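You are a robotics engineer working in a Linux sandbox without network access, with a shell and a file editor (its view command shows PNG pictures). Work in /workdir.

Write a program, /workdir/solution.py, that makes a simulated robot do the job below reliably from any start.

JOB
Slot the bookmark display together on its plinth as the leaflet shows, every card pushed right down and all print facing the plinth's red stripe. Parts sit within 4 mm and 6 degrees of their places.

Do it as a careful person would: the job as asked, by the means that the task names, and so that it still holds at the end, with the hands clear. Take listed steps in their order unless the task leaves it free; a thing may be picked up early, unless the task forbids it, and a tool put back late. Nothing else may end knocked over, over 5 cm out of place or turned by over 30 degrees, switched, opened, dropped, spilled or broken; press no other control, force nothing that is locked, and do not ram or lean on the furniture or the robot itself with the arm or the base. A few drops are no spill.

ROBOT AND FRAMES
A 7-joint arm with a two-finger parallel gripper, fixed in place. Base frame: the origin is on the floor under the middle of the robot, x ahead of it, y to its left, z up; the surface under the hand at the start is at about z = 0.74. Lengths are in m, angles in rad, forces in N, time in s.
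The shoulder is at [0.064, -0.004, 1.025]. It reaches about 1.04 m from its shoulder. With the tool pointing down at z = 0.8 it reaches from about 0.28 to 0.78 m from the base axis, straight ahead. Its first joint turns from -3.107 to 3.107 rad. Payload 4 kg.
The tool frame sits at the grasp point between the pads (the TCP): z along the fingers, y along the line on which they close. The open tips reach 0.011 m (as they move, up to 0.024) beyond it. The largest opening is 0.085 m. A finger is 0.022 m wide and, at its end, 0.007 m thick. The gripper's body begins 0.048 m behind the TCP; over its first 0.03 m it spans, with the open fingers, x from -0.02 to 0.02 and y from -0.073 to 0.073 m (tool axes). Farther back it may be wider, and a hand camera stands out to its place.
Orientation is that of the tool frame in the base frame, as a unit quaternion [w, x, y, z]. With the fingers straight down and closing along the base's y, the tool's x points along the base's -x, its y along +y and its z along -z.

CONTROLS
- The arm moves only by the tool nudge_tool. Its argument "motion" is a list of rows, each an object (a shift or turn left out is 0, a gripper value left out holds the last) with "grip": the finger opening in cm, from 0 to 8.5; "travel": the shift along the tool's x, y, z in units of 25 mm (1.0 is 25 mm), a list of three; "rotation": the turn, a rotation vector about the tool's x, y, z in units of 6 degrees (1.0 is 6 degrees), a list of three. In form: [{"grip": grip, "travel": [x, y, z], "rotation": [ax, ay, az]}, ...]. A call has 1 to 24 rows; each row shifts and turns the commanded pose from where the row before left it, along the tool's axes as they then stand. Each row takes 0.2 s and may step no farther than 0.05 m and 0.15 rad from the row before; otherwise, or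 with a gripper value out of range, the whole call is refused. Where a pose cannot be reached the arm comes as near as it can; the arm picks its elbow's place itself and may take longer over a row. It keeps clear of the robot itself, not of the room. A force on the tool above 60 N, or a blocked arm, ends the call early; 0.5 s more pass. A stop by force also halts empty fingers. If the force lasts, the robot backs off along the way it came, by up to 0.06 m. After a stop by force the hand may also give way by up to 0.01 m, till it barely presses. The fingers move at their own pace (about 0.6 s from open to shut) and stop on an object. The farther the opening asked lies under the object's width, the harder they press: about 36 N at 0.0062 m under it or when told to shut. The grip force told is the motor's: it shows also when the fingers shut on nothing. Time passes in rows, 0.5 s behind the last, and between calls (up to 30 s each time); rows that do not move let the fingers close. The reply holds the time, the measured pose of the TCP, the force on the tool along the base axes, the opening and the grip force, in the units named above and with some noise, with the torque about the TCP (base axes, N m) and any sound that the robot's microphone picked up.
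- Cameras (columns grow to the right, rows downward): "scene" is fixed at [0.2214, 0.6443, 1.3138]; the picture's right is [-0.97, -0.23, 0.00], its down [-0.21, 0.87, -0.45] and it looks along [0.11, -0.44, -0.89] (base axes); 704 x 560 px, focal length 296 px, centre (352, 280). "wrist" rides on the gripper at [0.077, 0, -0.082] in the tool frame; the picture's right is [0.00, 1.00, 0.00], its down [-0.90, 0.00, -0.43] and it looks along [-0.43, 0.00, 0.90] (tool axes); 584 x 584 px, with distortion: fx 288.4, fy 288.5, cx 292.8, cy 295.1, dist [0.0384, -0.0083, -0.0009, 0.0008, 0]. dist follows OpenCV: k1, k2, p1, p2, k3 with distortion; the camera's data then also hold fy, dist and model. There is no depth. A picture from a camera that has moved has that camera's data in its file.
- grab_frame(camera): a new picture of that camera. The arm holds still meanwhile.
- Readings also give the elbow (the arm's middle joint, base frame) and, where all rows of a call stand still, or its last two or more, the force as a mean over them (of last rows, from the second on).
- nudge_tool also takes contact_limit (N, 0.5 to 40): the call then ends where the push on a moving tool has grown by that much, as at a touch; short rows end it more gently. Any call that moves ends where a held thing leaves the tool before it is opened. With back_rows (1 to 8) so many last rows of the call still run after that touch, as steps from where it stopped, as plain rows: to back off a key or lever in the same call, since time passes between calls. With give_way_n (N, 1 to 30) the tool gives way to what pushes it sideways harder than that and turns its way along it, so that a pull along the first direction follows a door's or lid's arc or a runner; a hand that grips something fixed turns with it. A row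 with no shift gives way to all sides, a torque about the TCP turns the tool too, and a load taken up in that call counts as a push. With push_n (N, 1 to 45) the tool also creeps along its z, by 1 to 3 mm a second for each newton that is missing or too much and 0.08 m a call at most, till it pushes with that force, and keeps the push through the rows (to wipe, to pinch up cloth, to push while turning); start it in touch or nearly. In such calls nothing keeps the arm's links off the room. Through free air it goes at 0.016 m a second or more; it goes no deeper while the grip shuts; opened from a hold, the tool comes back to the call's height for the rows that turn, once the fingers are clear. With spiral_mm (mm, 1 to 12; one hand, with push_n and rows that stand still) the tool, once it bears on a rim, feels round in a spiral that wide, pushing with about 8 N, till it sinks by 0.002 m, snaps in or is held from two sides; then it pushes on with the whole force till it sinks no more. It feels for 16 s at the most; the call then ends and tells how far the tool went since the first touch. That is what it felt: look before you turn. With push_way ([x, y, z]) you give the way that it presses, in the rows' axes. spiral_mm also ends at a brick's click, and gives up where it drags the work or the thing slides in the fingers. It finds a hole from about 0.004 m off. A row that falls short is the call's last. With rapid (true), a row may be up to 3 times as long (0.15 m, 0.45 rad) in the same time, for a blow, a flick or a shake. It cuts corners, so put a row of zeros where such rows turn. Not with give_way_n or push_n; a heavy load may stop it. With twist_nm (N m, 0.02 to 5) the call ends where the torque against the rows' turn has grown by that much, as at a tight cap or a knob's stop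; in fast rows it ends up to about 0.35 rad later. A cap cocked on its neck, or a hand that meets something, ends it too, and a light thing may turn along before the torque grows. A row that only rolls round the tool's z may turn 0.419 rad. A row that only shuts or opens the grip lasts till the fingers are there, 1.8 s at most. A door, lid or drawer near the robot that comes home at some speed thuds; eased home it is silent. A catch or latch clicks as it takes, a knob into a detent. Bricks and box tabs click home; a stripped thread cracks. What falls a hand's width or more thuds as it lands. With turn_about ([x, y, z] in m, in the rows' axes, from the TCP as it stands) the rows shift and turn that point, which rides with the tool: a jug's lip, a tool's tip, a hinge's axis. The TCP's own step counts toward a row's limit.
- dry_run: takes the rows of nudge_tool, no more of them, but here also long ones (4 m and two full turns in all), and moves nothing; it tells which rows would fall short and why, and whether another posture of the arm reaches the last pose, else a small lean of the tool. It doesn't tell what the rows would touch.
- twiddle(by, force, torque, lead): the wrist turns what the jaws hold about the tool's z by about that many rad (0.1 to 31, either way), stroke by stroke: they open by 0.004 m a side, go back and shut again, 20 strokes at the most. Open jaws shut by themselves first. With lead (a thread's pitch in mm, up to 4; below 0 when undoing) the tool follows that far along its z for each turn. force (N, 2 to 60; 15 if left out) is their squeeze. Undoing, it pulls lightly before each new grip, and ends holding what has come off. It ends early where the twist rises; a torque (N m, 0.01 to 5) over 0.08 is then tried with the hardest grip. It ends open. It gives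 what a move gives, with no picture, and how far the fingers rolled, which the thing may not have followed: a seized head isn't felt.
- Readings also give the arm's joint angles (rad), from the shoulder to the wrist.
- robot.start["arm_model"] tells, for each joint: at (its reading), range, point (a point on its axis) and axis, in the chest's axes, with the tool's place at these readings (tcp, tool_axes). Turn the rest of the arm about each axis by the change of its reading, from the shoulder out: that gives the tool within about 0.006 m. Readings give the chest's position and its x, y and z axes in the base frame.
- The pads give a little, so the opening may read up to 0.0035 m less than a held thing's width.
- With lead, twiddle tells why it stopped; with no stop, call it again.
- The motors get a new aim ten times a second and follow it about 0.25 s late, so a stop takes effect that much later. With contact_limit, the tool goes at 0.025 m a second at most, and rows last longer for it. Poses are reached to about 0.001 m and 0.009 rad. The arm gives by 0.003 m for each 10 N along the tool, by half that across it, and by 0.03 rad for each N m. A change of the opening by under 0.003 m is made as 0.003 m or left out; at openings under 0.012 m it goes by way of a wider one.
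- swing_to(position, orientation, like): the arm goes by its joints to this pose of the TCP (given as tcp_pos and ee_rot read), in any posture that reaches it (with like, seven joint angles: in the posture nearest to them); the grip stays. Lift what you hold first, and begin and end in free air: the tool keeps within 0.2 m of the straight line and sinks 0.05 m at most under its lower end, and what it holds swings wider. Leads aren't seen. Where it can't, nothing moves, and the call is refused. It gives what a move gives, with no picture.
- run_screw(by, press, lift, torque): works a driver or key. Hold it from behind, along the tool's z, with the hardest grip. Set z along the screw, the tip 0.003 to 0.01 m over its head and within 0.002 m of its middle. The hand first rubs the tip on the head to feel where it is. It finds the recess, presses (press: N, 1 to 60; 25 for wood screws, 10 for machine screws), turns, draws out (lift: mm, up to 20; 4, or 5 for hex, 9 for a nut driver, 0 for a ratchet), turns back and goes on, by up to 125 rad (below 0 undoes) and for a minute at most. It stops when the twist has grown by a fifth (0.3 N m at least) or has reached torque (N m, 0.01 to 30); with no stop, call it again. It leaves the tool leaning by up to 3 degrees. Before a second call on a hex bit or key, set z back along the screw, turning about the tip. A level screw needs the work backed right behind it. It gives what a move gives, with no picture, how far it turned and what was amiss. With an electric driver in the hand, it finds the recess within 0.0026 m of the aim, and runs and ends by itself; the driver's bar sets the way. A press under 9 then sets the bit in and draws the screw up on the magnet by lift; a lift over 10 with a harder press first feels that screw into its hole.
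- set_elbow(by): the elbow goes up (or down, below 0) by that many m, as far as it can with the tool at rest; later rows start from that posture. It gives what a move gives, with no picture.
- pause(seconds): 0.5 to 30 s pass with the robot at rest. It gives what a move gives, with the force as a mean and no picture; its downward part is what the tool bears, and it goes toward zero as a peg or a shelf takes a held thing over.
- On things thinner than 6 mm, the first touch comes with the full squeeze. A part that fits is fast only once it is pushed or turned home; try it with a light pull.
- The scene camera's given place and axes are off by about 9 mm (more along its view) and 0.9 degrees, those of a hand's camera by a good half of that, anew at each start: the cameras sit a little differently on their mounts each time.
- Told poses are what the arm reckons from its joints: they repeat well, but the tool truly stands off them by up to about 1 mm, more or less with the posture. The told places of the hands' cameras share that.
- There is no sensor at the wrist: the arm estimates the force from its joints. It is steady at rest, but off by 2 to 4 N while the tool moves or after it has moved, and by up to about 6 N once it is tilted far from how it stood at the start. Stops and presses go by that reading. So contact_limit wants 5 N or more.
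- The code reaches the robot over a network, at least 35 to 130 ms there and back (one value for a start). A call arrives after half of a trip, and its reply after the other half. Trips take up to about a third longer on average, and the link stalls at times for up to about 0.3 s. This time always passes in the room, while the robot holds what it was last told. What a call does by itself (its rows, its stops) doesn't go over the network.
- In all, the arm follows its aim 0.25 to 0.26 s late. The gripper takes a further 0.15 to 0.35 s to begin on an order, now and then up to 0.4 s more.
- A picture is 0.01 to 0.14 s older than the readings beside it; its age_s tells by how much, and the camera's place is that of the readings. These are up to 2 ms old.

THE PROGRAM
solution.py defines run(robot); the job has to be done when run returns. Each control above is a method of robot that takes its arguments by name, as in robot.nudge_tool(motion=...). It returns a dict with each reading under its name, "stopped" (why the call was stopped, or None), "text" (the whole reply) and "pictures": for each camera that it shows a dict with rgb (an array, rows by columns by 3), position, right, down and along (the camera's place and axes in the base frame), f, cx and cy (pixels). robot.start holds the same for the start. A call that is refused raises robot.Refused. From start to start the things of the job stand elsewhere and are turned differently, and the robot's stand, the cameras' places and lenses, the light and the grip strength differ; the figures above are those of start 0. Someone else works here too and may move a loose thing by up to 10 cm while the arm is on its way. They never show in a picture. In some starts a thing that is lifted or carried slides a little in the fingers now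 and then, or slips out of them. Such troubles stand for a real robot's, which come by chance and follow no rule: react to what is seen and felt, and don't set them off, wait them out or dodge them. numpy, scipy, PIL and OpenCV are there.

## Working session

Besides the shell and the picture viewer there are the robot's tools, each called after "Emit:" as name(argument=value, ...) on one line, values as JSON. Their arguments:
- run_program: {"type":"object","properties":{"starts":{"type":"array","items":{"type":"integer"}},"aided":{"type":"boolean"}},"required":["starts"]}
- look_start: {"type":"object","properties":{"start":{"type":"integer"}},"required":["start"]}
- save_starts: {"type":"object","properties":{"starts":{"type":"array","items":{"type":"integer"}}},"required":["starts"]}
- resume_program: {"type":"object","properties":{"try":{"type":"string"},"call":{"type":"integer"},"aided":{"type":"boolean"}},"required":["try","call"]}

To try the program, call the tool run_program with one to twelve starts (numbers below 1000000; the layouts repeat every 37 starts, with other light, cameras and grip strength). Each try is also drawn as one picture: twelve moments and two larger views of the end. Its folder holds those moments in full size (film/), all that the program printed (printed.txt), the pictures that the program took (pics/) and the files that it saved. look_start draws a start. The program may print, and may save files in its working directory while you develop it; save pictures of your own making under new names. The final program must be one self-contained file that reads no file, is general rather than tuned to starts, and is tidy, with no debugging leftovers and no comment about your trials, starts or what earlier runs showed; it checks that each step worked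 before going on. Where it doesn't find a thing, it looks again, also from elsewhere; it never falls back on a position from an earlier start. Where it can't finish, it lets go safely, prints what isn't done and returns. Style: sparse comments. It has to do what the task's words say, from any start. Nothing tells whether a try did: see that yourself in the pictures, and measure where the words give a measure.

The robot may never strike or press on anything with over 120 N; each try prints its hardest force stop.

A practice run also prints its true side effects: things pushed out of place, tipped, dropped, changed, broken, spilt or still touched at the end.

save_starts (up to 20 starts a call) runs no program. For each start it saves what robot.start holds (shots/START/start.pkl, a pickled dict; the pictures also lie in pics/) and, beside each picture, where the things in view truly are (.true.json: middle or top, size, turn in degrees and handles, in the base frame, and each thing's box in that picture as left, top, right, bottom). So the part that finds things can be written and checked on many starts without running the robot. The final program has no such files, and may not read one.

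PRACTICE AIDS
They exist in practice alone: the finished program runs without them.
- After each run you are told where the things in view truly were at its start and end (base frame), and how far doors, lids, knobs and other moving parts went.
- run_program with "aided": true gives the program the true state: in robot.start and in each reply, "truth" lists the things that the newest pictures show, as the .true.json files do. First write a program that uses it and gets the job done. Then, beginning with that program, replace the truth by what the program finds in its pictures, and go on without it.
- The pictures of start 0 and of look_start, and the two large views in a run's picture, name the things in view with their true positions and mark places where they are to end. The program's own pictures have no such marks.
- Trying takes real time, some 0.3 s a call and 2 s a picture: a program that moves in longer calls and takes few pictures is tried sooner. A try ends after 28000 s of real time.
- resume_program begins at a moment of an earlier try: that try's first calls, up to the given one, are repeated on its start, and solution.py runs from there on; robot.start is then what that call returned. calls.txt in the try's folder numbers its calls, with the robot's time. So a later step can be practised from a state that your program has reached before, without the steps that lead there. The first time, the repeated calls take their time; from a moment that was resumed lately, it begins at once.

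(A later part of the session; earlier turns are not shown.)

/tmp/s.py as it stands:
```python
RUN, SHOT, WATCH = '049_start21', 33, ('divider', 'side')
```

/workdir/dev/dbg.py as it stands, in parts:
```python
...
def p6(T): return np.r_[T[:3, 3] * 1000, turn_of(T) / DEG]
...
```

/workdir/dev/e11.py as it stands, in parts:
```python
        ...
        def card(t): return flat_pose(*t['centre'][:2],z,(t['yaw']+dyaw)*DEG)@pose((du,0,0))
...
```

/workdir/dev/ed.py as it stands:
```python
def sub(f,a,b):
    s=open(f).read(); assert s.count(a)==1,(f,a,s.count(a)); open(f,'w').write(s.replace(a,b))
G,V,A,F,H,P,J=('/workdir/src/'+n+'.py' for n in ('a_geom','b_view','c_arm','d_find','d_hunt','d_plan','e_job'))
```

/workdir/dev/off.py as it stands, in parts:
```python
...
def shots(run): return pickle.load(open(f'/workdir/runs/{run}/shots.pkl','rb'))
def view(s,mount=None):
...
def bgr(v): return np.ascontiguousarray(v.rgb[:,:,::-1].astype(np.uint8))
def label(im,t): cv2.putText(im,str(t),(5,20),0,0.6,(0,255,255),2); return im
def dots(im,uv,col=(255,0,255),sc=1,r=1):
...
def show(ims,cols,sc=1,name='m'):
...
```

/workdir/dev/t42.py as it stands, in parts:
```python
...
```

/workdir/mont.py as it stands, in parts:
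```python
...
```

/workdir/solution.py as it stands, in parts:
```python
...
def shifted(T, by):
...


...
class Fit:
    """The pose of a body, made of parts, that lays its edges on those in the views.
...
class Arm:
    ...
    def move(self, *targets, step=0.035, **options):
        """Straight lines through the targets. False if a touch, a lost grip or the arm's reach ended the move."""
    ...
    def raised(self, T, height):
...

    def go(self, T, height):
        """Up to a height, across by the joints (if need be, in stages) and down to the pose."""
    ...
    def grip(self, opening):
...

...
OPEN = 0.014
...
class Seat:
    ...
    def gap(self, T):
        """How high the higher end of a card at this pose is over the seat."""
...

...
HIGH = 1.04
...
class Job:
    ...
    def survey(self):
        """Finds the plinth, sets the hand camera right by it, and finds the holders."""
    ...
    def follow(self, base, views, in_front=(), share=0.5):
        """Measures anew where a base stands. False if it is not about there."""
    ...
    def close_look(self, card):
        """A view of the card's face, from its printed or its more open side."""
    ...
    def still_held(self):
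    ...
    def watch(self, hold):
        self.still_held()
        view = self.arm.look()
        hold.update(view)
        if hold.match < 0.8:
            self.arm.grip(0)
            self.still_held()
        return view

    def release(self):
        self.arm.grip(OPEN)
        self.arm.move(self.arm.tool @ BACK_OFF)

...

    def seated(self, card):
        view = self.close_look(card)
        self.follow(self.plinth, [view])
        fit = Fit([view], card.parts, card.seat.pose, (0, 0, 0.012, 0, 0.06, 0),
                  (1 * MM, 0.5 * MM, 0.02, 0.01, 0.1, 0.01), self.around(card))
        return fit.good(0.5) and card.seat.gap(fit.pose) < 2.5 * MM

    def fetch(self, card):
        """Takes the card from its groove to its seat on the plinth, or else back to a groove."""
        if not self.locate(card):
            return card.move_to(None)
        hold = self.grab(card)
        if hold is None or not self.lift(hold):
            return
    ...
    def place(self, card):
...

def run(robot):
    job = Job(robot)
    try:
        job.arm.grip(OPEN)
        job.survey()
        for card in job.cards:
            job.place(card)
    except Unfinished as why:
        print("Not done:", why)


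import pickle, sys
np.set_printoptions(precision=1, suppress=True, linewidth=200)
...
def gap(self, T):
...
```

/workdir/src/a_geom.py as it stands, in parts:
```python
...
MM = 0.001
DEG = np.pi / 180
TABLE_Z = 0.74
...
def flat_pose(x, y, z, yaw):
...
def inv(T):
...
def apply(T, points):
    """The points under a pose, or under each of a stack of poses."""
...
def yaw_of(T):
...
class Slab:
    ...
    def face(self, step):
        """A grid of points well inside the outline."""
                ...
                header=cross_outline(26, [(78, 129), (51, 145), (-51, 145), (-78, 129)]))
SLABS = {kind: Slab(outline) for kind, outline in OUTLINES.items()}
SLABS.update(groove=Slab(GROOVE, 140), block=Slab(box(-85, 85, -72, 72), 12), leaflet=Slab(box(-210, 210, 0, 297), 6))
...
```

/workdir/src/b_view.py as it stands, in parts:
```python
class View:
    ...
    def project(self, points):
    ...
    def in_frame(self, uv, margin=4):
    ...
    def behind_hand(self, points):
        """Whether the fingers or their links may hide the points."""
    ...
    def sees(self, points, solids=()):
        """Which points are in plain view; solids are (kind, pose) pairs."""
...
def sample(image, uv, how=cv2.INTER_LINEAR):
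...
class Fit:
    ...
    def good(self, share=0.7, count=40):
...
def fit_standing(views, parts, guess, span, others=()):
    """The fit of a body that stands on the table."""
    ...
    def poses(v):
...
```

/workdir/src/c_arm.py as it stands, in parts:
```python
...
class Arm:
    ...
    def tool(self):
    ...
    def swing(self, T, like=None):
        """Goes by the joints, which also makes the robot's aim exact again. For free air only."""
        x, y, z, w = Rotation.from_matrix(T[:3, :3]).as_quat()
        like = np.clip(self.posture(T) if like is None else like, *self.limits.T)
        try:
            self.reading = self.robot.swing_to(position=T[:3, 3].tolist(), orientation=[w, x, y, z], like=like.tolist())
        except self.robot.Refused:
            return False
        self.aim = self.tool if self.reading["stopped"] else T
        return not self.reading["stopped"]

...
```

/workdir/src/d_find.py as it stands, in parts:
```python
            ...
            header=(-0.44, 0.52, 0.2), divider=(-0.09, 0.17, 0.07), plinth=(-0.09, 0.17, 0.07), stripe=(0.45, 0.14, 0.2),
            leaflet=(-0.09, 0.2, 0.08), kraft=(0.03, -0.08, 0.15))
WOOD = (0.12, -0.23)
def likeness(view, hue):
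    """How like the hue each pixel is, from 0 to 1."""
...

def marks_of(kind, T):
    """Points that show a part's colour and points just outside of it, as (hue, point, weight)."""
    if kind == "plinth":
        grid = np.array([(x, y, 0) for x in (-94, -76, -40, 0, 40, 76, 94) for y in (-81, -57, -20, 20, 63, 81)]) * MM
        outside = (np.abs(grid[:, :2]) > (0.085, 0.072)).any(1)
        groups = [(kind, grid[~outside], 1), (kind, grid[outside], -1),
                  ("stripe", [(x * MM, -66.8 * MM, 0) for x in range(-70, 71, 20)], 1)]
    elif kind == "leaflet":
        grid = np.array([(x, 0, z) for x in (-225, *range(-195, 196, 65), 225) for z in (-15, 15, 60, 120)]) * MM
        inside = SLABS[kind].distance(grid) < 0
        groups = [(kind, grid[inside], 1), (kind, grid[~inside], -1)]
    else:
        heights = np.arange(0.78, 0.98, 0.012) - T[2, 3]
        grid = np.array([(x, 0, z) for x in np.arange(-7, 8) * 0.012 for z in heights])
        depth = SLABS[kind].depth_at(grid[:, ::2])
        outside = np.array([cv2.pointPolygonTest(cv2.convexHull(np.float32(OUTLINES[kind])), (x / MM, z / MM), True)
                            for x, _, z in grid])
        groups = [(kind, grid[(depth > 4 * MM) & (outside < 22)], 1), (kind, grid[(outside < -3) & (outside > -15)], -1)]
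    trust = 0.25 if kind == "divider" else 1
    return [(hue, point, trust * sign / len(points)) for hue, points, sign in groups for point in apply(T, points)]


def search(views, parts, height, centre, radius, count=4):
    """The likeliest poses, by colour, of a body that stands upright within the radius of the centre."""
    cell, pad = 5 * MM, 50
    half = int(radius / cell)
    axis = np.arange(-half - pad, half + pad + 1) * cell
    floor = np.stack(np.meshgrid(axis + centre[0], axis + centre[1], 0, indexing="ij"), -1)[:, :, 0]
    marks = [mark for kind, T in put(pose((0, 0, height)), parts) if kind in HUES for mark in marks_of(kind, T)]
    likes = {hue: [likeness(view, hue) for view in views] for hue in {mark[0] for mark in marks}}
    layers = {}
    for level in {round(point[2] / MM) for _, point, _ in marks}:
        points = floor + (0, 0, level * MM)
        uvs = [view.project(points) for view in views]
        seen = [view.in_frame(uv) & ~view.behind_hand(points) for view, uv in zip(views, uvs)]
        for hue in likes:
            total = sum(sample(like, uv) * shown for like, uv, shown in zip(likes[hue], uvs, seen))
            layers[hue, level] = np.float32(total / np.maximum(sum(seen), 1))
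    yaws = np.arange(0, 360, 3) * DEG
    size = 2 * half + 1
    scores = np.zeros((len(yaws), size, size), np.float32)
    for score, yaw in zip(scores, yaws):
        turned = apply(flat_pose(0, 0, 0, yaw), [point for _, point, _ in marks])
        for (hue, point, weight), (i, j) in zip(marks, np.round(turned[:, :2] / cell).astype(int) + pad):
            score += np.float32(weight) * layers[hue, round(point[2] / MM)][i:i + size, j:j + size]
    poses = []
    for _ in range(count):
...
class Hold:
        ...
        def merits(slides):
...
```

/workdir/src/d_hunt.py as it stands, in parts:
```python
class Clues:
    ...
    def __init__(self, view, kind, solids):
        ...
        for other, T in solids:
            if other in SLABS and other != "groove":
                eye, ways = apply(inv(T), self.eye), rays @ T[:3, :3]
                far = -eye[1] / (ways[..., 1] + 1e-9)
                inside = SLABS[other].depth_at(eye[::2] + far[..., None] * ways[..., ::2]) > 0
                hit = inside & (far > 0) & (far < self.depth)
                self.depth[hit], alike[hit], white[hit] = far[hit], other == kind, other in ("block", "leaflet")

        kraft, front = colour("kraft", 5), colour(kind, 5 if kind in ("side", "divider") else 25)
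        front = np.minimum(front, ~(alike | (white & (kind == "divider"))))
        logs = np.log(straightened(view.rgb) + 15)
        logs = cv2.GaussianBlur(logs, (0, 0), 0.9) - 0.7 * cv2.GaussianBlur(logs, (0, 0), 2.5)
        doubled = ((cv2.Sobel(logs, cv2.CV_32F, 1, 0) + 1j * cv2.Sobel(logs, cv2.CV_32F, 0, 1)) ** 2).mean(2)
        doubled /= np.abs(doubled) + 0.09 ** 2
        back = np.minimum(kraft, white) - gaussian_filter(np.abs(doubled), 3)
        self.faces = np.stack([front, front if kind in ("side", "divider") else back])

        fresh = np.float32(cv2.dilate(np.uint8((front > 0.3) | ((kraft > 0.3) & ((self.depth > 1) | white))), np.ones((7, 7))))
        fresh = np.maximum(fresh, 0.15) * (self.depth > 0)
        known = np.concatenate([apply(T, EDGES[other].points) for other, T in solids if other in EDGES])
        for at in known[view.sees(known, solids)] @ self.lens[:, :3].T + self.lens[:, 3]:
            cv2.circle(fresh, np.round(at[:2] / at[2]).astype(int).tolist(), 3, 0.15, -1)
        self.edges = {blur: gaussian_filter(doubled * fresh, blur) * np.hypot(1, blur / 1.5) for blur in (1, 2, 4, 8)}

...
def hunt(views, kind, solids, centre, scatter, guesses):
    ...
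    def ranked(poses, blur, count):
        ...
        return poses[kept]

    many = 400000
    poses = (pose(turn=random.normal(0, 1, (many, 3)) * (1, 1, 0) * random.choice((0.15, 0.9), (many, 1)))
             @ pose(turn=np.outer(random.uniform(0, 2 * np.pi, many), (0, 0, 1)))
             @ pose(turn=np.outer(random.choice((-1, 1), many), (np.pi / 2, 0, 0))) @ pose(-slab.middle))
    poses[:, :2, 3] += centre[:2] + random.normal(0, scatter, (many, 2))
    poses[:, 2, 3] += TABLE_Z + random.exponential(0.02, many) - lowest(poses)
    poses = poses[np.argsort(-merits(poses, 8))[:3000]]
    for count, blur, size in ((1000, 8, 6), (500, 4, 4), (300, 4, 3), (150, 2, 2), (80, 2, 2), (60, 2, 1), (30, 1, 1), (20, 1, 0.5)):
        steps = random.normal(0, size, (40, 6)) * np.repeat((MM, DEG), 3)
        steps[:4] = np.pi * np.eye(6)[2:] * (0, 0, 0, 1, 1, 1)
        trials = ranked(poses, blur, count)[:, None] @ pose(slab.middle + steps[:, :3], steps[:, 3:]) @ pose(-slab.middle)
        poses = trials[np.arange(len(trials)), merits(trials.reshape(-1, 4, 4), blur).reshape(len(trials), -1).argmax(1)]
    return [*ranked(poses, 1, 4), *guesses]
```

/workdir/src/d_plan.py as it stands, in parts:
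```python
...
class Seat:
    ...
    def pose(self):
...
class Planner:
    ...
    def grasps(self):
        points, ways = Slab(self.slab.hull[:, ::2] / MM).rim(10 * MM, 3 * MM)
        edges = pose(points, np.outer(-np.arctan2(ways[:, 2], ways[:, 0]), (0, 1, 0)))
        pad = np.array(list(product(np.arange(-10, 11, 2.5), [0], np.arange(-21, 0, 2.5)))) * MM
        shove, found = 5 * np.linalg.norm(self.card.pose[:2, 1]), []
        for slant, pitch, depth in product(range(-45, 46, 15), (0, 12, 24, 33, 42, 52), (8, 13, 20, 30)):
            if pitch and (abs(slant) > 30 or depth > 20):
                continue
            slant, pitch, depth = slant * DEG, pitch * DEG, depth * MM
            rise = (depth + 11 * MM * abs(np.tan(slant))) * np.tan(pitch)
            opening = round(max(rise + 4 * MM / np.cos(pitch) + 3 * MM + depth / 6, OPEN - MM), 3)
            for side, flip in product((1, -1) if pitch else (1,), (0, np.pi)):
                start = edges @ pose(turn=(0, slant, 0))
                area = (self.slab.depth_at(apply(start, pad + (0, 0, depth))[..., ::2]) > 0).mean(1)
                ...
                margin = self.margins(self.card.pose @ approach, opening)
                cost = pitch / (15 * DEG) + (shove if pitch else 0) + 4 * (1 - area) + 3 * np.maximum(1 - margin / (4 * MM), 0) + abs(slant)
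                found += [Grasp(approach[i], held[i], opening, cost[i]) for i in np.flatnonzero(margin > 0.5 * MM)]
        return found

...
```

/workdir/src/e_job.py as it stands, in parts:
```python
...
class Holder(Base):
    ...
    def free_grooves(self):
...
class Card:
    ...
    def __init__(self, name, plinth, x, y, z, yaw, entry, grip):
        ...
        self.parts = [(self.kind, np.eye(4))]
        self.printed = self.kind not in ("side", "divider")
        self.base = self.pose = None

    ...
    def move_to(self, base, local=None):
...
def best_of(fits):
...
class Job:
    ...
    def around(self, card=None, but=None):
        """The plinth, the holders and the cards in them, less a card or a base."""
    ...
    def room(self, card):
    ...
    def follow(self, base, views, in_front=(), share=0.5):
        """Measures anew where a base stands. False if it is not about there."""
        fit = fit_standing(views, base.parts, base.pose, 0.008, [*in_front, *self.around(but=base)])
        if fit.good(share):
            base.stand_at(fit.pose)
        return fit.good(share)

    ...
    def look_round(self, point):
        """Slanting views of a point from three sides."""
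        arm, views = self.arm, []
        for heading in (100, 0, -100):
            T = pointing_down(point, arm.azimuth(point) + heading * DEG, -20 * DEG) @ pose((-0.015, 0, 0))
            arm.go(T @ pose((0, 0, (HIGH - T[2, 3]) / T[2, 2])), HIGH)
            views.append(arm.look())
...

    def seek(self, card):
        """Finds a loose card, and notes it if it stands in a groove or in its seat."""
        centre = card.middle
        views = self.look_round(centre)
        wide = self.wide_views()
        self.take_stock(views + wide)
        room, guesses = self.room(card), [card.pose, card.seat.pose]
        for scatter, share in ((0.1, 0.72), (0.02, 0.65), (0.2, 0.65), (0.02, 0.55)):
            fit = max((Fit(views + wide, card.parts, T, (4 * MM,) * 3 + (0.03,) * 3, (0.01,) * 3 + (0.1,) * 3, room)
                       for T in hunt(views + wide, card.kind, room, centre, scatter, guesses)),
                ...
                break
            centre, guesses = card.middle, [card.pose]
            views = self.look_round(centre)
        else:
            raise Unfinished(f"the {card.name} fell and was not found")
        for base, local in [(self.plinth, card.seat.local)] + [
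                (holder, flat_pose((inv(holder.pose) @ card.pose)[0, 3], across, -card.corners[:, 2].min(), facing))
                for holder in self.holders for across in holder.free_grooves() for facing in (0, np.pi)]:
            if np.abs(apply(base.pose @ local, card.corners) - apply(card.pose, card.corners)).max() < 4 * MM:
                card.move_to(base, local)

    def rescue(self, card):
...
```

View /workdir/v/m.png

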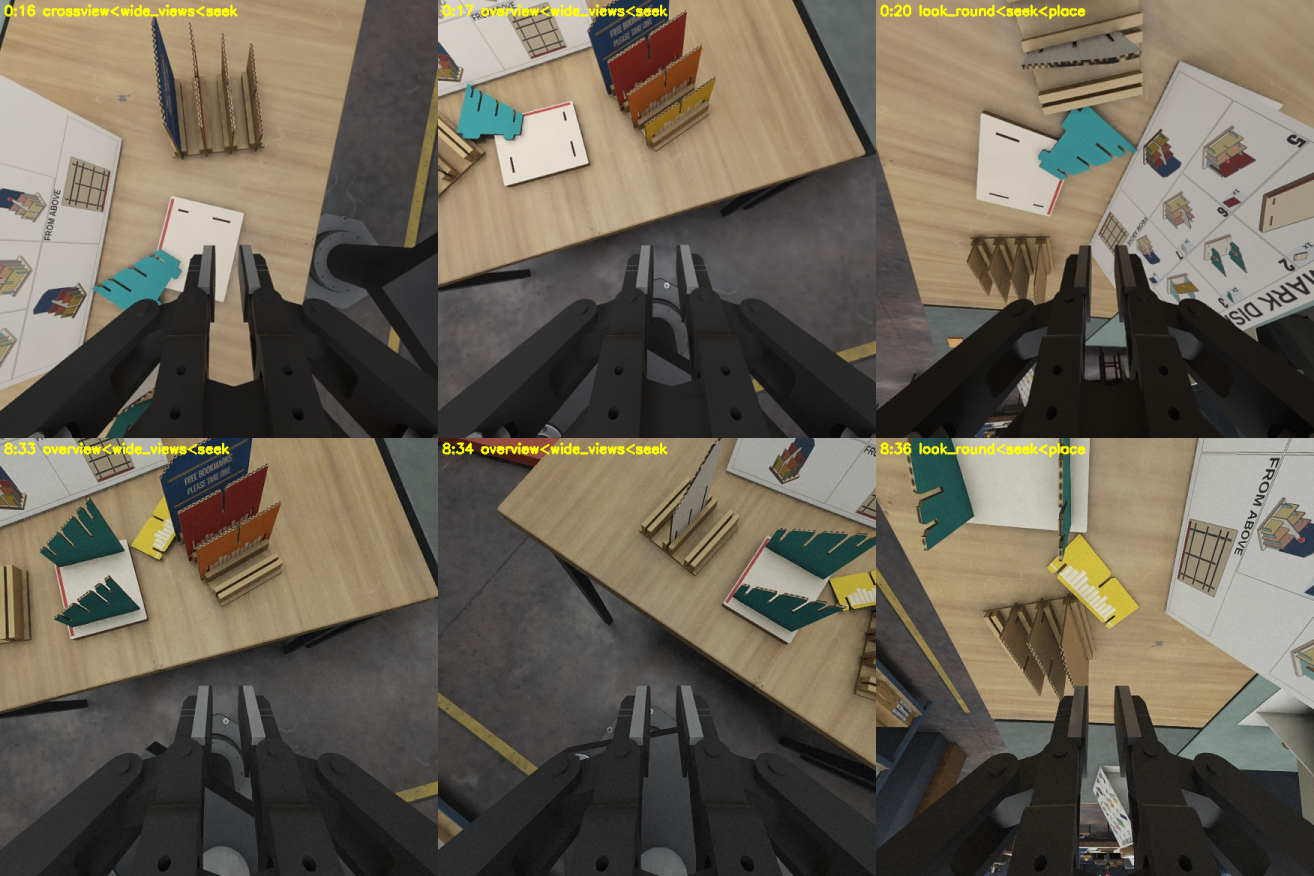

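```bash
cd /workdir; cp -r src dev/src_v2; cat > /tmp/e.py <<'EOF'
exec(open('/workdir/dev/ed.py').read())
sub(A,'''        self.aim = self.tool if self.reading["stopped"] else T
        return not''','''        self.aim = T if np.linalg.norm(self.tool[:3, 3] - T[:3, 3]) < 1.8 * MM else self.tool
        return not''')
sub(G,'''SLABS = {kind''','''PRINTED = ("yellow", "orange", "red", "header")
SLABS = {kind''')
sub(H,'''5 if kind in ("side", "divider") else 25''','''25 if kind in PRINTED else 5''')
sub(H,'''front if kind in ("side", "divider") else back''','''back if kind in PRINTED else front''')
sub(J,'''self.kind not in ("side", "divider")''','''self.kind in PRINTED''')
sub(H,'''    poses = poses[np.argsort(-merits(poses, 8))[:3000]]
''','''    poses = np.concatenate([guesses, poses[np.argsort(-merits(poses, 8))[:3000]]])
''')
sub(H,'''    return [*ranked(poses, 1, 4), *guesses]
''','''    found = [*ranked(poses, 1, 4), *ranked(np.array(guesses), 2, 3)]
    turns = pose(turn=[(0, 0, 0), (0, 0, np.pi * (kind in PRINTED))])
    return [T @ turns[merits(T @ turns, 2).argmax()] for T in found]
''')
sub(J,'''        room, guesses = self.room(card), [card.pose, card.seat.pose]
        for scatter, share in ((0.1, 0.72), (0.02, 0.65), (0.2, 0.65), (0.02, 0.55)):
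''','''        room = self.room(card)
        for scatter, share in ((0.1, 0.72), (0.02, 0.65), (0.2, 0.65), (0.02, 0.55)):
            guesses = [card.pose] + [base.pose @ local for base, local in self.stands(card, 0)]
''')
sub(J,'''            centre, guesses = card.middle, [card.pose]
''','''            centre = card.middle
''')
sub(J,'''        for base, local in [(self.plinth, card.seat.local)] + [
                (holder, flat_pose((inv(holder.pose) @ card.pose)[0, 3], across, -card.corners[:, 2].min(), facing))
                for holder in self.holders for across in holder.free_grooves() for facing in (0, np.pi)]:
            if np.abs(apply(base.pose @ local, card.corners) - apply(card.pose, card.corners)).max() < 4 * MM:
                card.move_to(base, local)
''','''        for base, local in stands:
            if base is not self.plinth:
                local[0, 3] = (inv(base.pose) @ card.pose)[0, 3]
            if np.abs(apply(base.pose @ local, card.corners) - apply(card.pose, card.corners)).max() < 4 * MM:
                card.move_to(base, local)
''')
sub(J,'''        room = self.room(card)
        for scatter, share in ((0.1, 0.72), (0.02, 0.65), (0.2, 0.65), (0.02, 0.55)):
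            guesses = [card.pose] + [base.pose @ local for base, local in self.stands(card, 0)]
''','''        room, foot = self.room(card), -card.corners[:, 2].min()
        stands = [(self.plinth, card.seat.local)] + [
            (holder, flat_pose(0, across, foot, facing)) for holder in self.holders if holder.pose is not None
            for across in holder.free_grooves() for facing in (0, np.pi)]
        for scatter, share in ((0.1, 0.72), (0.02, 0.65), (0.2, 0.65), (0.02, 0.55)):
            guesses = [card.pose] + [base.pose @ local for base, local in stands]
''')
sub(J,'''        fit = fit_standing(views, base.parts, base.pose, 0.008, [*in_front, *self.around(but=base)])
        if fit.good(share):
''','''        others = [*in_front, *self.around(but=base)]
        fit = fit_standing(views, base.parts, base.pose, 0.008, others)
        if not fit.good(0.5):
            share = max(share, 0.65)
            fit = best_of(fit_standing(views, base.parts, base.pose @ pose((x, y, 0)), 0.012, others)
                          for x, y in product((-0.033, -0.011, 0.011, 0.033), repeat=2))
        if fit.good(share):
''')
sub(J,'''        arm, views = self.arm, []
        for heading in (100, 0, -100):
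''','''        arm, views = self.arm, []
        point = np.r_[point[:2] * min(1, 0.75 / np.linalg.norm(point[:2])), point[2]]
        for heading in (100, 0, -100):
''')
sub(P,'''                cost = pitch / (15 * DEG) + (shove if pitch else 0) + 4 * (1 - area) + 3 * np.maximum(1 - margin / (4 * MM), 0) + abs(slant)
''','''                lever = apply(held, [self.slab.middle])[:, 0, 0] / 0.04
                cost = (pitch / (15 * DEG) + (shove if pitch else 0) + abs(slant) + lever ** 2
                        + 4 * (1 - area) + 3 * np.maximum(1 - margin / (4 * MM), 0))
''')
EOF
python /tmp/e.py; cat dev/t31.py; ls runs | grep -E "^(03[1-9]|04)" | tr '\n' ' '
```

```text
exec(open('/workdir/dev/off.py').read())
TRUE=pickle.load(open('/workdir/dev/true30.pkl','rb'))
class R: pass
def rebuild(r):
    S=shots(r); S=[x for x in S if x['tool'] is not None]; s=S[-1]
    robot=R(); robot.start=pickle.load(open(f"/workdir/shots/{int(r.split('start')[1])%37}/start.pkl",'rb'))
    job=Job(robot); job.plinth.stand_at(s['plinth'])
    for h,T in zip(job.holders,s['holders']): h.stand_at(T)
    for c,(k,T,placed) in zip(job.cards,s['cards']):
        if placed: c.move_to(job.plinth,c.seat.local)
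    card=[c for c in job.cards if c.name==s['card']][0]; card.move_to(None)
    vs=[view(x) for x in [x for x in S if 'find_holders' in x['tag']][-4:]+[x for x in S if x['tag']=='']]
    job.take_stock(vs)
    return job,card,vs
if __name__=='__main__':
  ims=[]
  for r in sys.argv[1:] or sorted(TRUE):
    job,card,vs=rebuild(r); card.pose=TRUE[r]
    t0=time.time(); g=job.planner(card).best_grasp()
    v=vs[-2] if len(vs)>4 else vs[1]; im=bgr(v)
    if g is None: print(r,'none',time.time()-t0)
    else:
        T=card.pose@g.approach; P=g.seat.pose@inv(g.held)
        print(r,f'cost {g.cost:.1f} open {g.opening} pitch {np.degrees(np.arcsin(g.approach[1,2])):.0f} at',g.approach[:3,3]*1000,f'askew {np.degrees(np.arccos(g.seat.local[2,2])):.0f} lean {np.degrees(np.arccos(-P[2,2])):.0f}','q',job.arm.posture(T),job.arm.posture(P),round(time.time()-t0,1))
        dots(im,v.project(apply(T,hand_spheres(g.opening)[0])),(255,0,255),r=2); dots(im,v.project(apply(P,hand_spheres(OPEN)[0])),(255,255,0),r=2)
        dots(im,v.project(apply(g.seat.pose,SLABS[card.kind].rim(0.004)[0])),(255,255,0))
    ims.append(label(im,r))
  show(ims,5,0.66)
031_start1 031_start10 031_start12 031_start14 031_start15 031_start16 031_start18 031_start20 031_start3 031_start5 031_start7 031_start9 032_start16 033_start11 033_start13 033_start17 033_start2 034_start40 034_start41 035_start25 036_start6 037_start3 038_start18 039_start18 040_start7 041_start9 042_start12 043_start16 044_start15 045_start20 046_start15 047_start9 048_start15 049_start0 049_start19 049_start21 049_start22 049_start23 049_start24 049_start26 049_start27 049_start28 049_start4 049_start6 049_start8 
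```

```bash
cd /workdir; cat > /tmp/t.py <<'EOF'
exec(open('/workdir/dev/off.py').read())
D={}
for r in sorted(glob.glob('runs/049_*'))+sorted(glob.glob('runs/033_*')):
    for s in shots(r.split('/')[-1]):
        if s['tool'] is not None: D.setdefault(s['tag'].split('<')[0],[]).append(np.linalg.norm((s['aim']-s['tool'])[:3,3])*1000)
for k,v in D.items(): print(k,len(v),np.percentile(v,[50,90,97,100]))
# print colour margins
out=[]
for r in sorted(glob.glob('runs/049_*'))+sorted(glob.glob('runs/033_*')):
    for s in shots(r.split('/')[-1]):
        if s['tag'].startswith('close_look<seated') and s['card'].split()[0] in PRINTED:
            k=s['card'].split()[0]; v=view(s); i=[c[0] for c in s['cards']].index(k); T=s['cards'][i][1]
            solids=[(c[0],c[1]) for j,c in enumerate(s['cards']) if j!=i]
            p=apply(T,SLABS[k].face(4*MM)); p=p[v.sees(p,solids)]; uv=v.project(p)
            out.append((k,len(p),round(float(sample(likeness(v,k),uv).mean()),2),round(float(sample(likeness(v,'kraft'),uv).mean()),2)))
for k in PRINTED: print(k,[o[1:] for o in out if o[0]==k])
EOF
python /tmp/t.py; python dev/t31.py | cut -c1-120
```

```text
overview 86 [0.39 0.73 0.82 0.85]
survey 48 [0.43 0.74 0.85 0.93]
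crossview 70 [0.47 0.81 0.89 0.96]
close_look 156 [0.5  0.82 1.04 1.39]
grab 170 [0.48 0.82 1.   1.64]
watch 349 [0.58 1.14 6.37 9.66]
look_round 99 [0.54 1.06 2.1  2.76]
rescue 13 [1.05 3.84 4.32 4.38]
yellow [(527, 0.5, 0.28), (527, 0.43, 0.29), (525, 0.51, 0.28), (526, 0.52, 0.28), (525, 0.51, 0.29), (527, 0.49, 0.29), (524, 0.49, 0.28), (525, 0.52, 0.27), (524, 0.51, 0.27), (528, 0.51, 0.29), (524, 0.5, 0.27)]
orange [(711, 0.57, 0.22), (712, 0.35, 0.25), (711, 0.52, 0.22), (711, 0.48, 0.25), (711, 0.52, 0.23), (706, 0.48, 0.25), (711, 0.47, 0.24), (711, 0.43, 0.22)]
red [(868, 0.64, 0.11), (865, 0.42, 0.11), (863, 0.58, 0.11), (867, 0.55, 0.11), (863, 0.59, 0.1), (852, 0.54, 0.11), (863, 0.51, 0.1), (867, 0.52, 0.09)]
header [(1200, 0.71, 0.04), (1210, 0.64, 0.04), (1204, 0.69, 0.03), (1201, 0.71, 0.03), (1205, 0.67, 0.04)]
023_start0 cost 6.7 open 0.022 pitch -42 at [-82.5   11.93  18.75] askew 90 lean 0 q [ 0.97  0.93 -0.    2.24 -1.05 -0.9
024_start4 none 1.7768280506134033
024_start6 cost 0.1 open 0.013 pitch 0 at [ 1.86  0.   75.85] askew 0 lean 29 q [ 1.07  0.9  -0.    1.28  0.24  1.41  0.
024_start8 cost 0.1 open 0.013 pitch 0 at [ 1.86  0.   75.85] askew 0 lean 29 q [ 1.32  0.77 -0.    1.55  0.63  0.95  1.
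026_start25 cost 4.4 open 0.023 pitch -33 at [ 83.22  11.41 100.15] askew 0 lean 60 q [-0.51  1.03 -0.    1.78 -1.15  1.
031_start1 none 1.9714252948760986
031_start12 cost 7.4 open 0.028 pitch 42 at [-58.21 -13.8   86.5 ] askew 0 lean 63 q [ 1.61  1.36 -0.61  1.    1.44  1.7
031_start15 cost 2.9 open 0.026 pitch -33 at [-77.39   8.48  77.16] askew 0 lean 75 q [ 1.16  0.99 -0.    2.1   1.45  1.
031_start16 cost 5.8 open 0.03 pitch 42 at [74.79 -9.23 69.62] askew 90 lean 0 q [ 0.17  1.23 -0.    0.78 -0.77  1.4   1
031_start18 cost 9.7 open 0.025 pitch -52 at [-60.44  17.05  52.82] askew 0 lean 44 q [ 1.37  1.04 -0.23  1.37  1.07  1.
031_start20 cost 0.3 open 0.013 pitch 0 at [20.    0.   87.59] askew 0 lean 0 q [ 0.98  0.57 -0.    1.82  0.    0.75  1.
031_start3 cost 7.2 open 0.016 pitch 12 at [81.34 -3.68 48.43] askew 0 lean 60 q [-0.01  1.27 -0.    0.92 -0.7   1.73  1
031_start7 cost 3.0 open 0.013 pitch 0 at [-94.02   0.    50.79] askew 0 lean 75 q [ 1.41  1.12 -0.22  0.9   0.86  1.72 
031_start9 cost 2.0 open 0.013 pitch 0 at [-20.     0.    80.59] askew 0 lean 0 q [ 0.08  1.23 -0.    1.31 -0.6   1.63 -
```

```bash
cd /workdir; cat > /tmp/e.py <<'EOF'
exec(open('/workdir/dev/ed.py').read())
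sub(F,'''kraft=(0.03, -0.08, 0.15))''','''kraft=(0.03, -0.08, 0.15), wood=(0, 0, 0.1))''')
sub(F,'''def marks_of(kind, T):''','''def blend(views, likes, points):
    """The mean likeness at the points, over the views that show them."""
    uvs = [view.project(points) for view in views]
    seen = [view.in_frame(uv) & ~view.behind_hand(points) for view, uv in zip(views, uvs)]
    return sum(sample(like, uv) * shown for like, uv, shown in zip(likes, uvs, seen)) / np.maximum(sum(seen), 1)


def table_edge(views, azimuth):
    """The pose of the table's near edge, with x along it and y across the table."""
    across = np.arange(0.15, 0.6, 2 * MM)
    grid = np.stack(np.meshgrid(np.arange(-0.4, 0.4, 0.01), across, TABLE_Z), -1)[:, :, 0]
    likes = [np.minimum(2 * likeness(view, "wood"), 1) for view in views]
    yaws = azimuth + np.arange(-120, -60, 0.5) * DEG
    wood = np.array([blend(views, likes, apply(flat_pose(0, 0, 0, yaw), grid)).mean(1) for yaw in yaws])
    rise = gaussian_filter1d(wood, 1.5, order=1)
    turn, step = np.unravel_index(rise.argmax(), rise.shape)
    return flat_pose(0, 0, TABLE_Z, yaws[turn]) @ pose((0, across[step], 0))


def marks_of(kind, T):''')
sub(F,'''    layers = {}
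    for level in {round(point[2] / MM) for _, point, _ in marks}:
        points = floor + (0, 0, level * MM)
        uvs = [view.project(points) for view in views]
        seen = [view.in_frame(uv) & ~view.behind_hand(points) for view, uv in zip(views, uvs)]
        for hue in likes:
            total = sum(sample(like, uv) * shown for like, uv, shown in zip(likes[hue], uvs, seen))
            layers[hue, level] = np.float32(total / np.maximum(sum(seen), 1))
''','''    layers = {(hue, level): np.float32(blend(views, likes[hue], floor + (0, 0, level * MM)))
              for hue, level in {(hue, round(point[2] / MM)) for hue, point, _ in marks}}
''')
EOF
python /tmp/e.py; cat > dev/t50.py <<'EOF'
exec(open('/workdir/dev/t42.py').read().split("if __name__")[0])
ims=[]
for r in sorted(glob.glob('runs/049_*'))+sorted(glob.glob('runs/033_*')):
    r=r.split('/')[-1]; S=shots(r); W=[s for s in S if 'wide_views' in s['tag']][:4]
    vs=[view(s) for s in W]; P=S[-1]['plinth']; az=np.arctan2(P[1,3]+0.004,P[0,3]-0.064)
    t0=time.time(); E=table_edge(vs,az); t1=time.time()-t0
    E1,E2=table_edge(vs[1:3],az),table_edge(vs[::3],az)
    print(r,f'az {az/DEG:.1f} yaw {yaw_of(E)/DEG+90:.1f} d {np.linalg.norm(E[:2,3]):.3f}',p6(inv(E)@E1)[[1,5]],p6(inv(E)@E2)[[1,5]],'plinth',(inv(E)@P)[:2,3],[ (inv(E)@h)[:2,3] for h in S[-1]['holders']],(inv(E)@S[-1]['leaflet'])[:2,3],f'{t1:.1f}s')
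    if len(ims)<6:
        ims.append(label(dots(bgr(vs[1]),vs[1].project(apply(E,[(x,0,0) for x in np.arange(-.6,.6,.02)])),r=2),r))
show(ims,3,0.75)
EOF
python dev/t50.py
```

```text
049_start0 az 53.9 yaw 45.4 d 0.392 [0. 0.] [ 7.98 -0.5 ] plinth [-0.04  0.23] [array([-0.25,  0.26]), array([0.22, 0.25])] [-0.07  0.41] 1.1s
049_start19 az 64.0 yaw 45.0 d 0.398 [-2.02 -0.5 ] [0. 0.] plinth [-0.12  0.14] [array([-0.33,  0.26]), array([0.08, 0.24])] [-0.2   0.42] 1.1s
049_start21 az 39.9 yaw 44.9 d 0.298 [ 0. -0.] [ 0. -0.] plinth [0.09 0.26] [array([-0.14,  0.2 ]), array([0.32, 0.18])] [0.12 0.41] 1.1s
049_start22 az 42.7 yaw 45.2 d 0.300 [-2.  0.] [0. 0.] plinth [0.07 0.18] [array([-0.16,  0.12]), array([0.3 , 0.25])] [0.06 0.41] 1.1s
049_start23 az 56.9 yaw 44.9 d 0.396 [-4.01  0.5 ] [1.98 0.5 ] plinth [-0.08  0.23] [array([-0.26,  0.19]), array([0.18, 0.15])] [-0.12  0.33] 1.1s
049_start24 az 45.5 yaw 45.0 d 0.298 [ 0. -0.] [ 0. -0.] plinth [0.04 0.21] [array([-0.14,  0.16]), array([0.29, 0.19])] [0.06 0.42] 1.1s
049_start26 az 46.9 yaw 44.4 d 0.392 [-2.01  0.5 ] [5.98 0.5 ] plinth [0.03 0.16] [array([-0.21,  0.24]), array([0.27, 0.23])] [-0.02  0.37] 1.1s
049_start27 az 43.6 yaw 44.6 d 0.392 [-2.  0.] [5.98 0.5 ] plinth [0.06 0.23] [array([-0.22,  0.21]), array([0.27, 0.27])] [0.05 0.44] 1.0s
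049_start28 az 55.2 yaw 45.2 d 0.346 [0. 0.] [2. 0.] plinth [-0.03  0.16] [array([-0.27,  0.22]), array([0.22, 0.16])] [0.08 0.43] 1.1s
049_start4 az 54.8 yaw 45.3 d 0.448 [-10.   0.] [-0.02 -0.5 ] plinth [-0.05  0.18] [array([-0.28,  0.13]), array([0.16, 0.17])] [-0.03  0.37] 1.1s
049_start6 az 48.3 yaw 44.8 d 0.346 [-0. -0.] [1.99 0.5 ] plinth [0.02 0.18] [array([-0.22,  0.16]), array([0.27, 0.14])] [0.02 0.39] 1.1s
049_start8 az 55.8 yaw 44.8 d 0.398 [-4.02  0.5 ] [ 2. -0.] plinth [-0.06  0.18] [array([-0.27,  0.2 ]), array([0.2, 0.2])] [-0.07  0.39] 1.0s
033_start11 az 48.7 yaw 45.2 d 0.438 [ 0. -0.] [12. -0.] plinth [0.01 0.17] [array([-0.24,  0.2 ]), array([0.22, 0.13])] [-0.02  0.36] 1.0s
033_start13 az 58.1 yaw 45.1 d 0.438 [0. 0.] [ 9.98 -0.5 ] plinth [-0.08  0.17] [array([-0.29,  0.14]), array([0.13, 0.25])] [0.01 0.39] 1.0s
033_start17 az 47.5 yaw 45.0 d 0.348 [-2. -0.] [ 2. -0.] plinth [0.02 0.23] [array([-0.23,  0.25]), array([0.22, 0.25])] [-0.02  0.4 ] 1.0s
033_start2 az 56.2 yaw 45.2 d 0.348 [-2. -0.] [ 2. -0.] plinth [-0.06  0.25] [array([-0.27,  0.18]), array([0.21, 0.17])] [0.09 0.42] 1.0s
```

View /workdir/v/m.png

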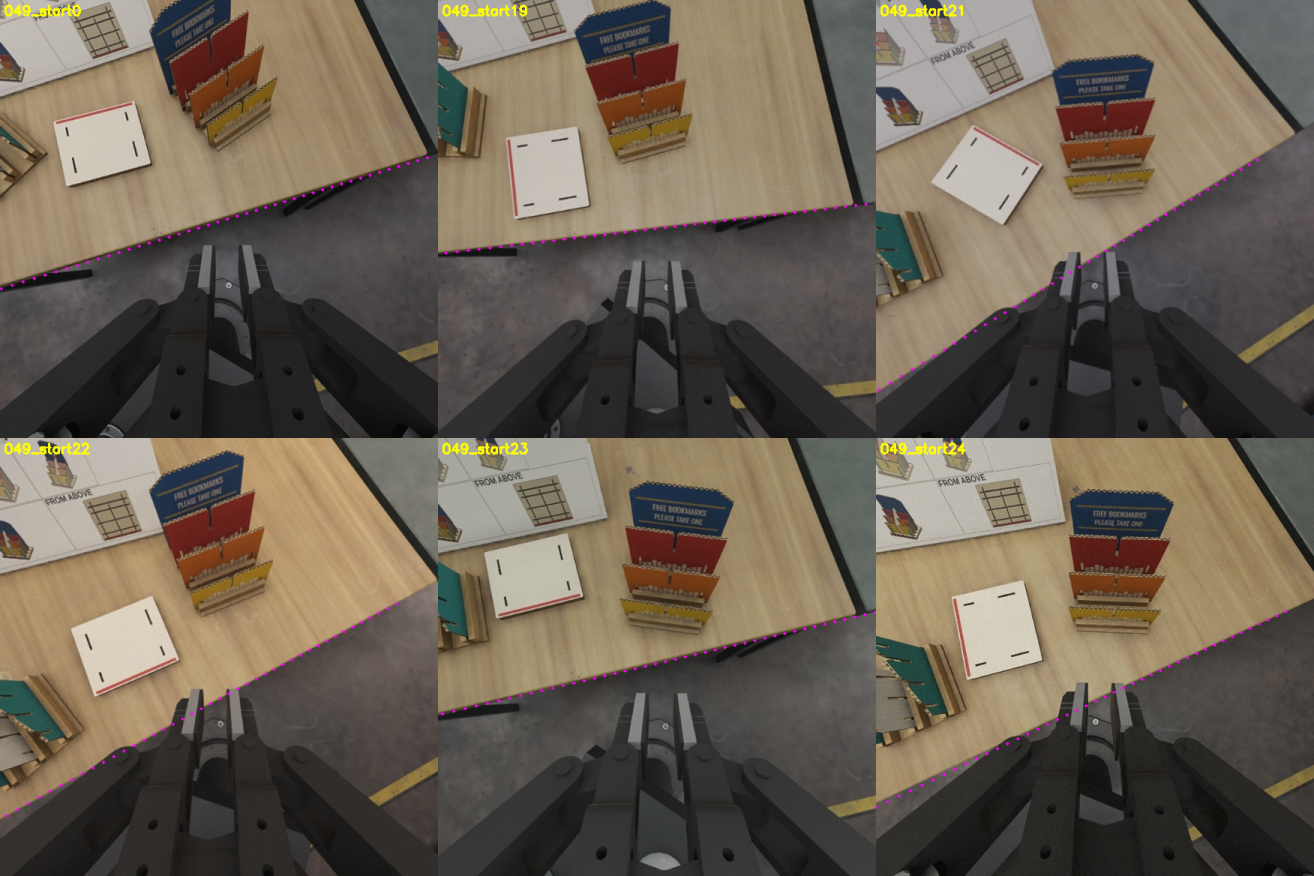

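```bash
cd /workdir; cat > /tmp/e.py <<'EOF'
exec(open('/workdir/dev/ed.py').read())
sub(J,'''    def seated(self, card):
        view = self.close_look(card)
        self.follow(self.plinth, [view])
        fit = Fit([view], card.parts, card.seat.pose, (0, 0, 0.012, 0, 0.06, 0),
                  (1 * MM, 0.5 * MM, 0.02, 0.01, 0.1, 0.01), self.around(card))
        return fit.good(0.5) and card.seat.gap(fit.pose) < 2.5 * MM
''','''    def seated(self, card):
        """Whether the card is seen right down in its seat, with its print toward the stripe."""
        view = self.close_look(card)
        self.follow(self.plinth, [view])
        others = self.around(card)
        fit = Fit([view], card.parts, card.seat.pose, (0, 0, 0.012, 0, 0.06, 0),
                  (1 * MM, 0.5 * MM, 0.02, 0.01, 0.1, 0.01), others)
        if not fit.good(0.5) or card.seat.gap(fit.pose) > 2.5 * MM:
            return False
        face = apply(fit.pose, SLABS[card.kind].face(4 * MM))
        face = face[view.sees(face, others)]
        return not card.printed or sample(likeness(view, card.kind), view.project(face)).mean() > 0.08
''')
sub(J,'''        self.still_held()
        arm.move(shifted(arm.aim, (0, 0, TABLE_Z - arm.aim[2, 3])), contact_limit=6)
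        card.pose = arm.tool @ hold.card
        self.release()
''','''        self.still_held()
        card.pose = self.set_down() @ hold.card

    def set_down(self):
        """Lowers what is held till it touches and lets go. Gives the tool's pose at the touch."""
        arm = self.arm
        arm.move(shifted(arm.aim, (0, 0, TABLE_Z - arm.aim[2, 3])), contact_limit=6)
        touch = arm.tool
        self.release()
        return touch
''')
sub(J,'''

def run(robot):
    job = Job(robot)
    try:
        job.arm.grip(OPEN)
        job.survey()
        for card in job.cards:
            job.place(card)
    except Unfinished as why:
        print("Not done:", why)
''','''
    def stand_clear(self):
        if 0.002 < self.arm.reading["opening"] < 0.007:
            self.set_down()
        self.arm.move(self.arm.raised(self.arm.aim, HIGH), contact_limit=12)


def run(robot):
    job = Job(robot)
    to_do = list(job.cards)
    try:
        job.arm.grip(OPEN)
        job.survey()
        while to_do:
            job.place(to_do[0])
            del to_do[0]
    except (Unfinished, robot.Refused) as why:
        print(f"Not done: {why}. Still to slot in: {', '.join(card.name for card in to_do)}.")
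        job.stand_clear()
''')
EOF
python /tmp/e.py; echo "SALT, CHOICE = 2, [0,1,1,2,3,4,5,6]" > /tmp/s.py; ./mk dev/inject.py /tmp/s.py; python -c "import ast;ast.parse(open('solution.py').read())"
```

```text
(no output)
```

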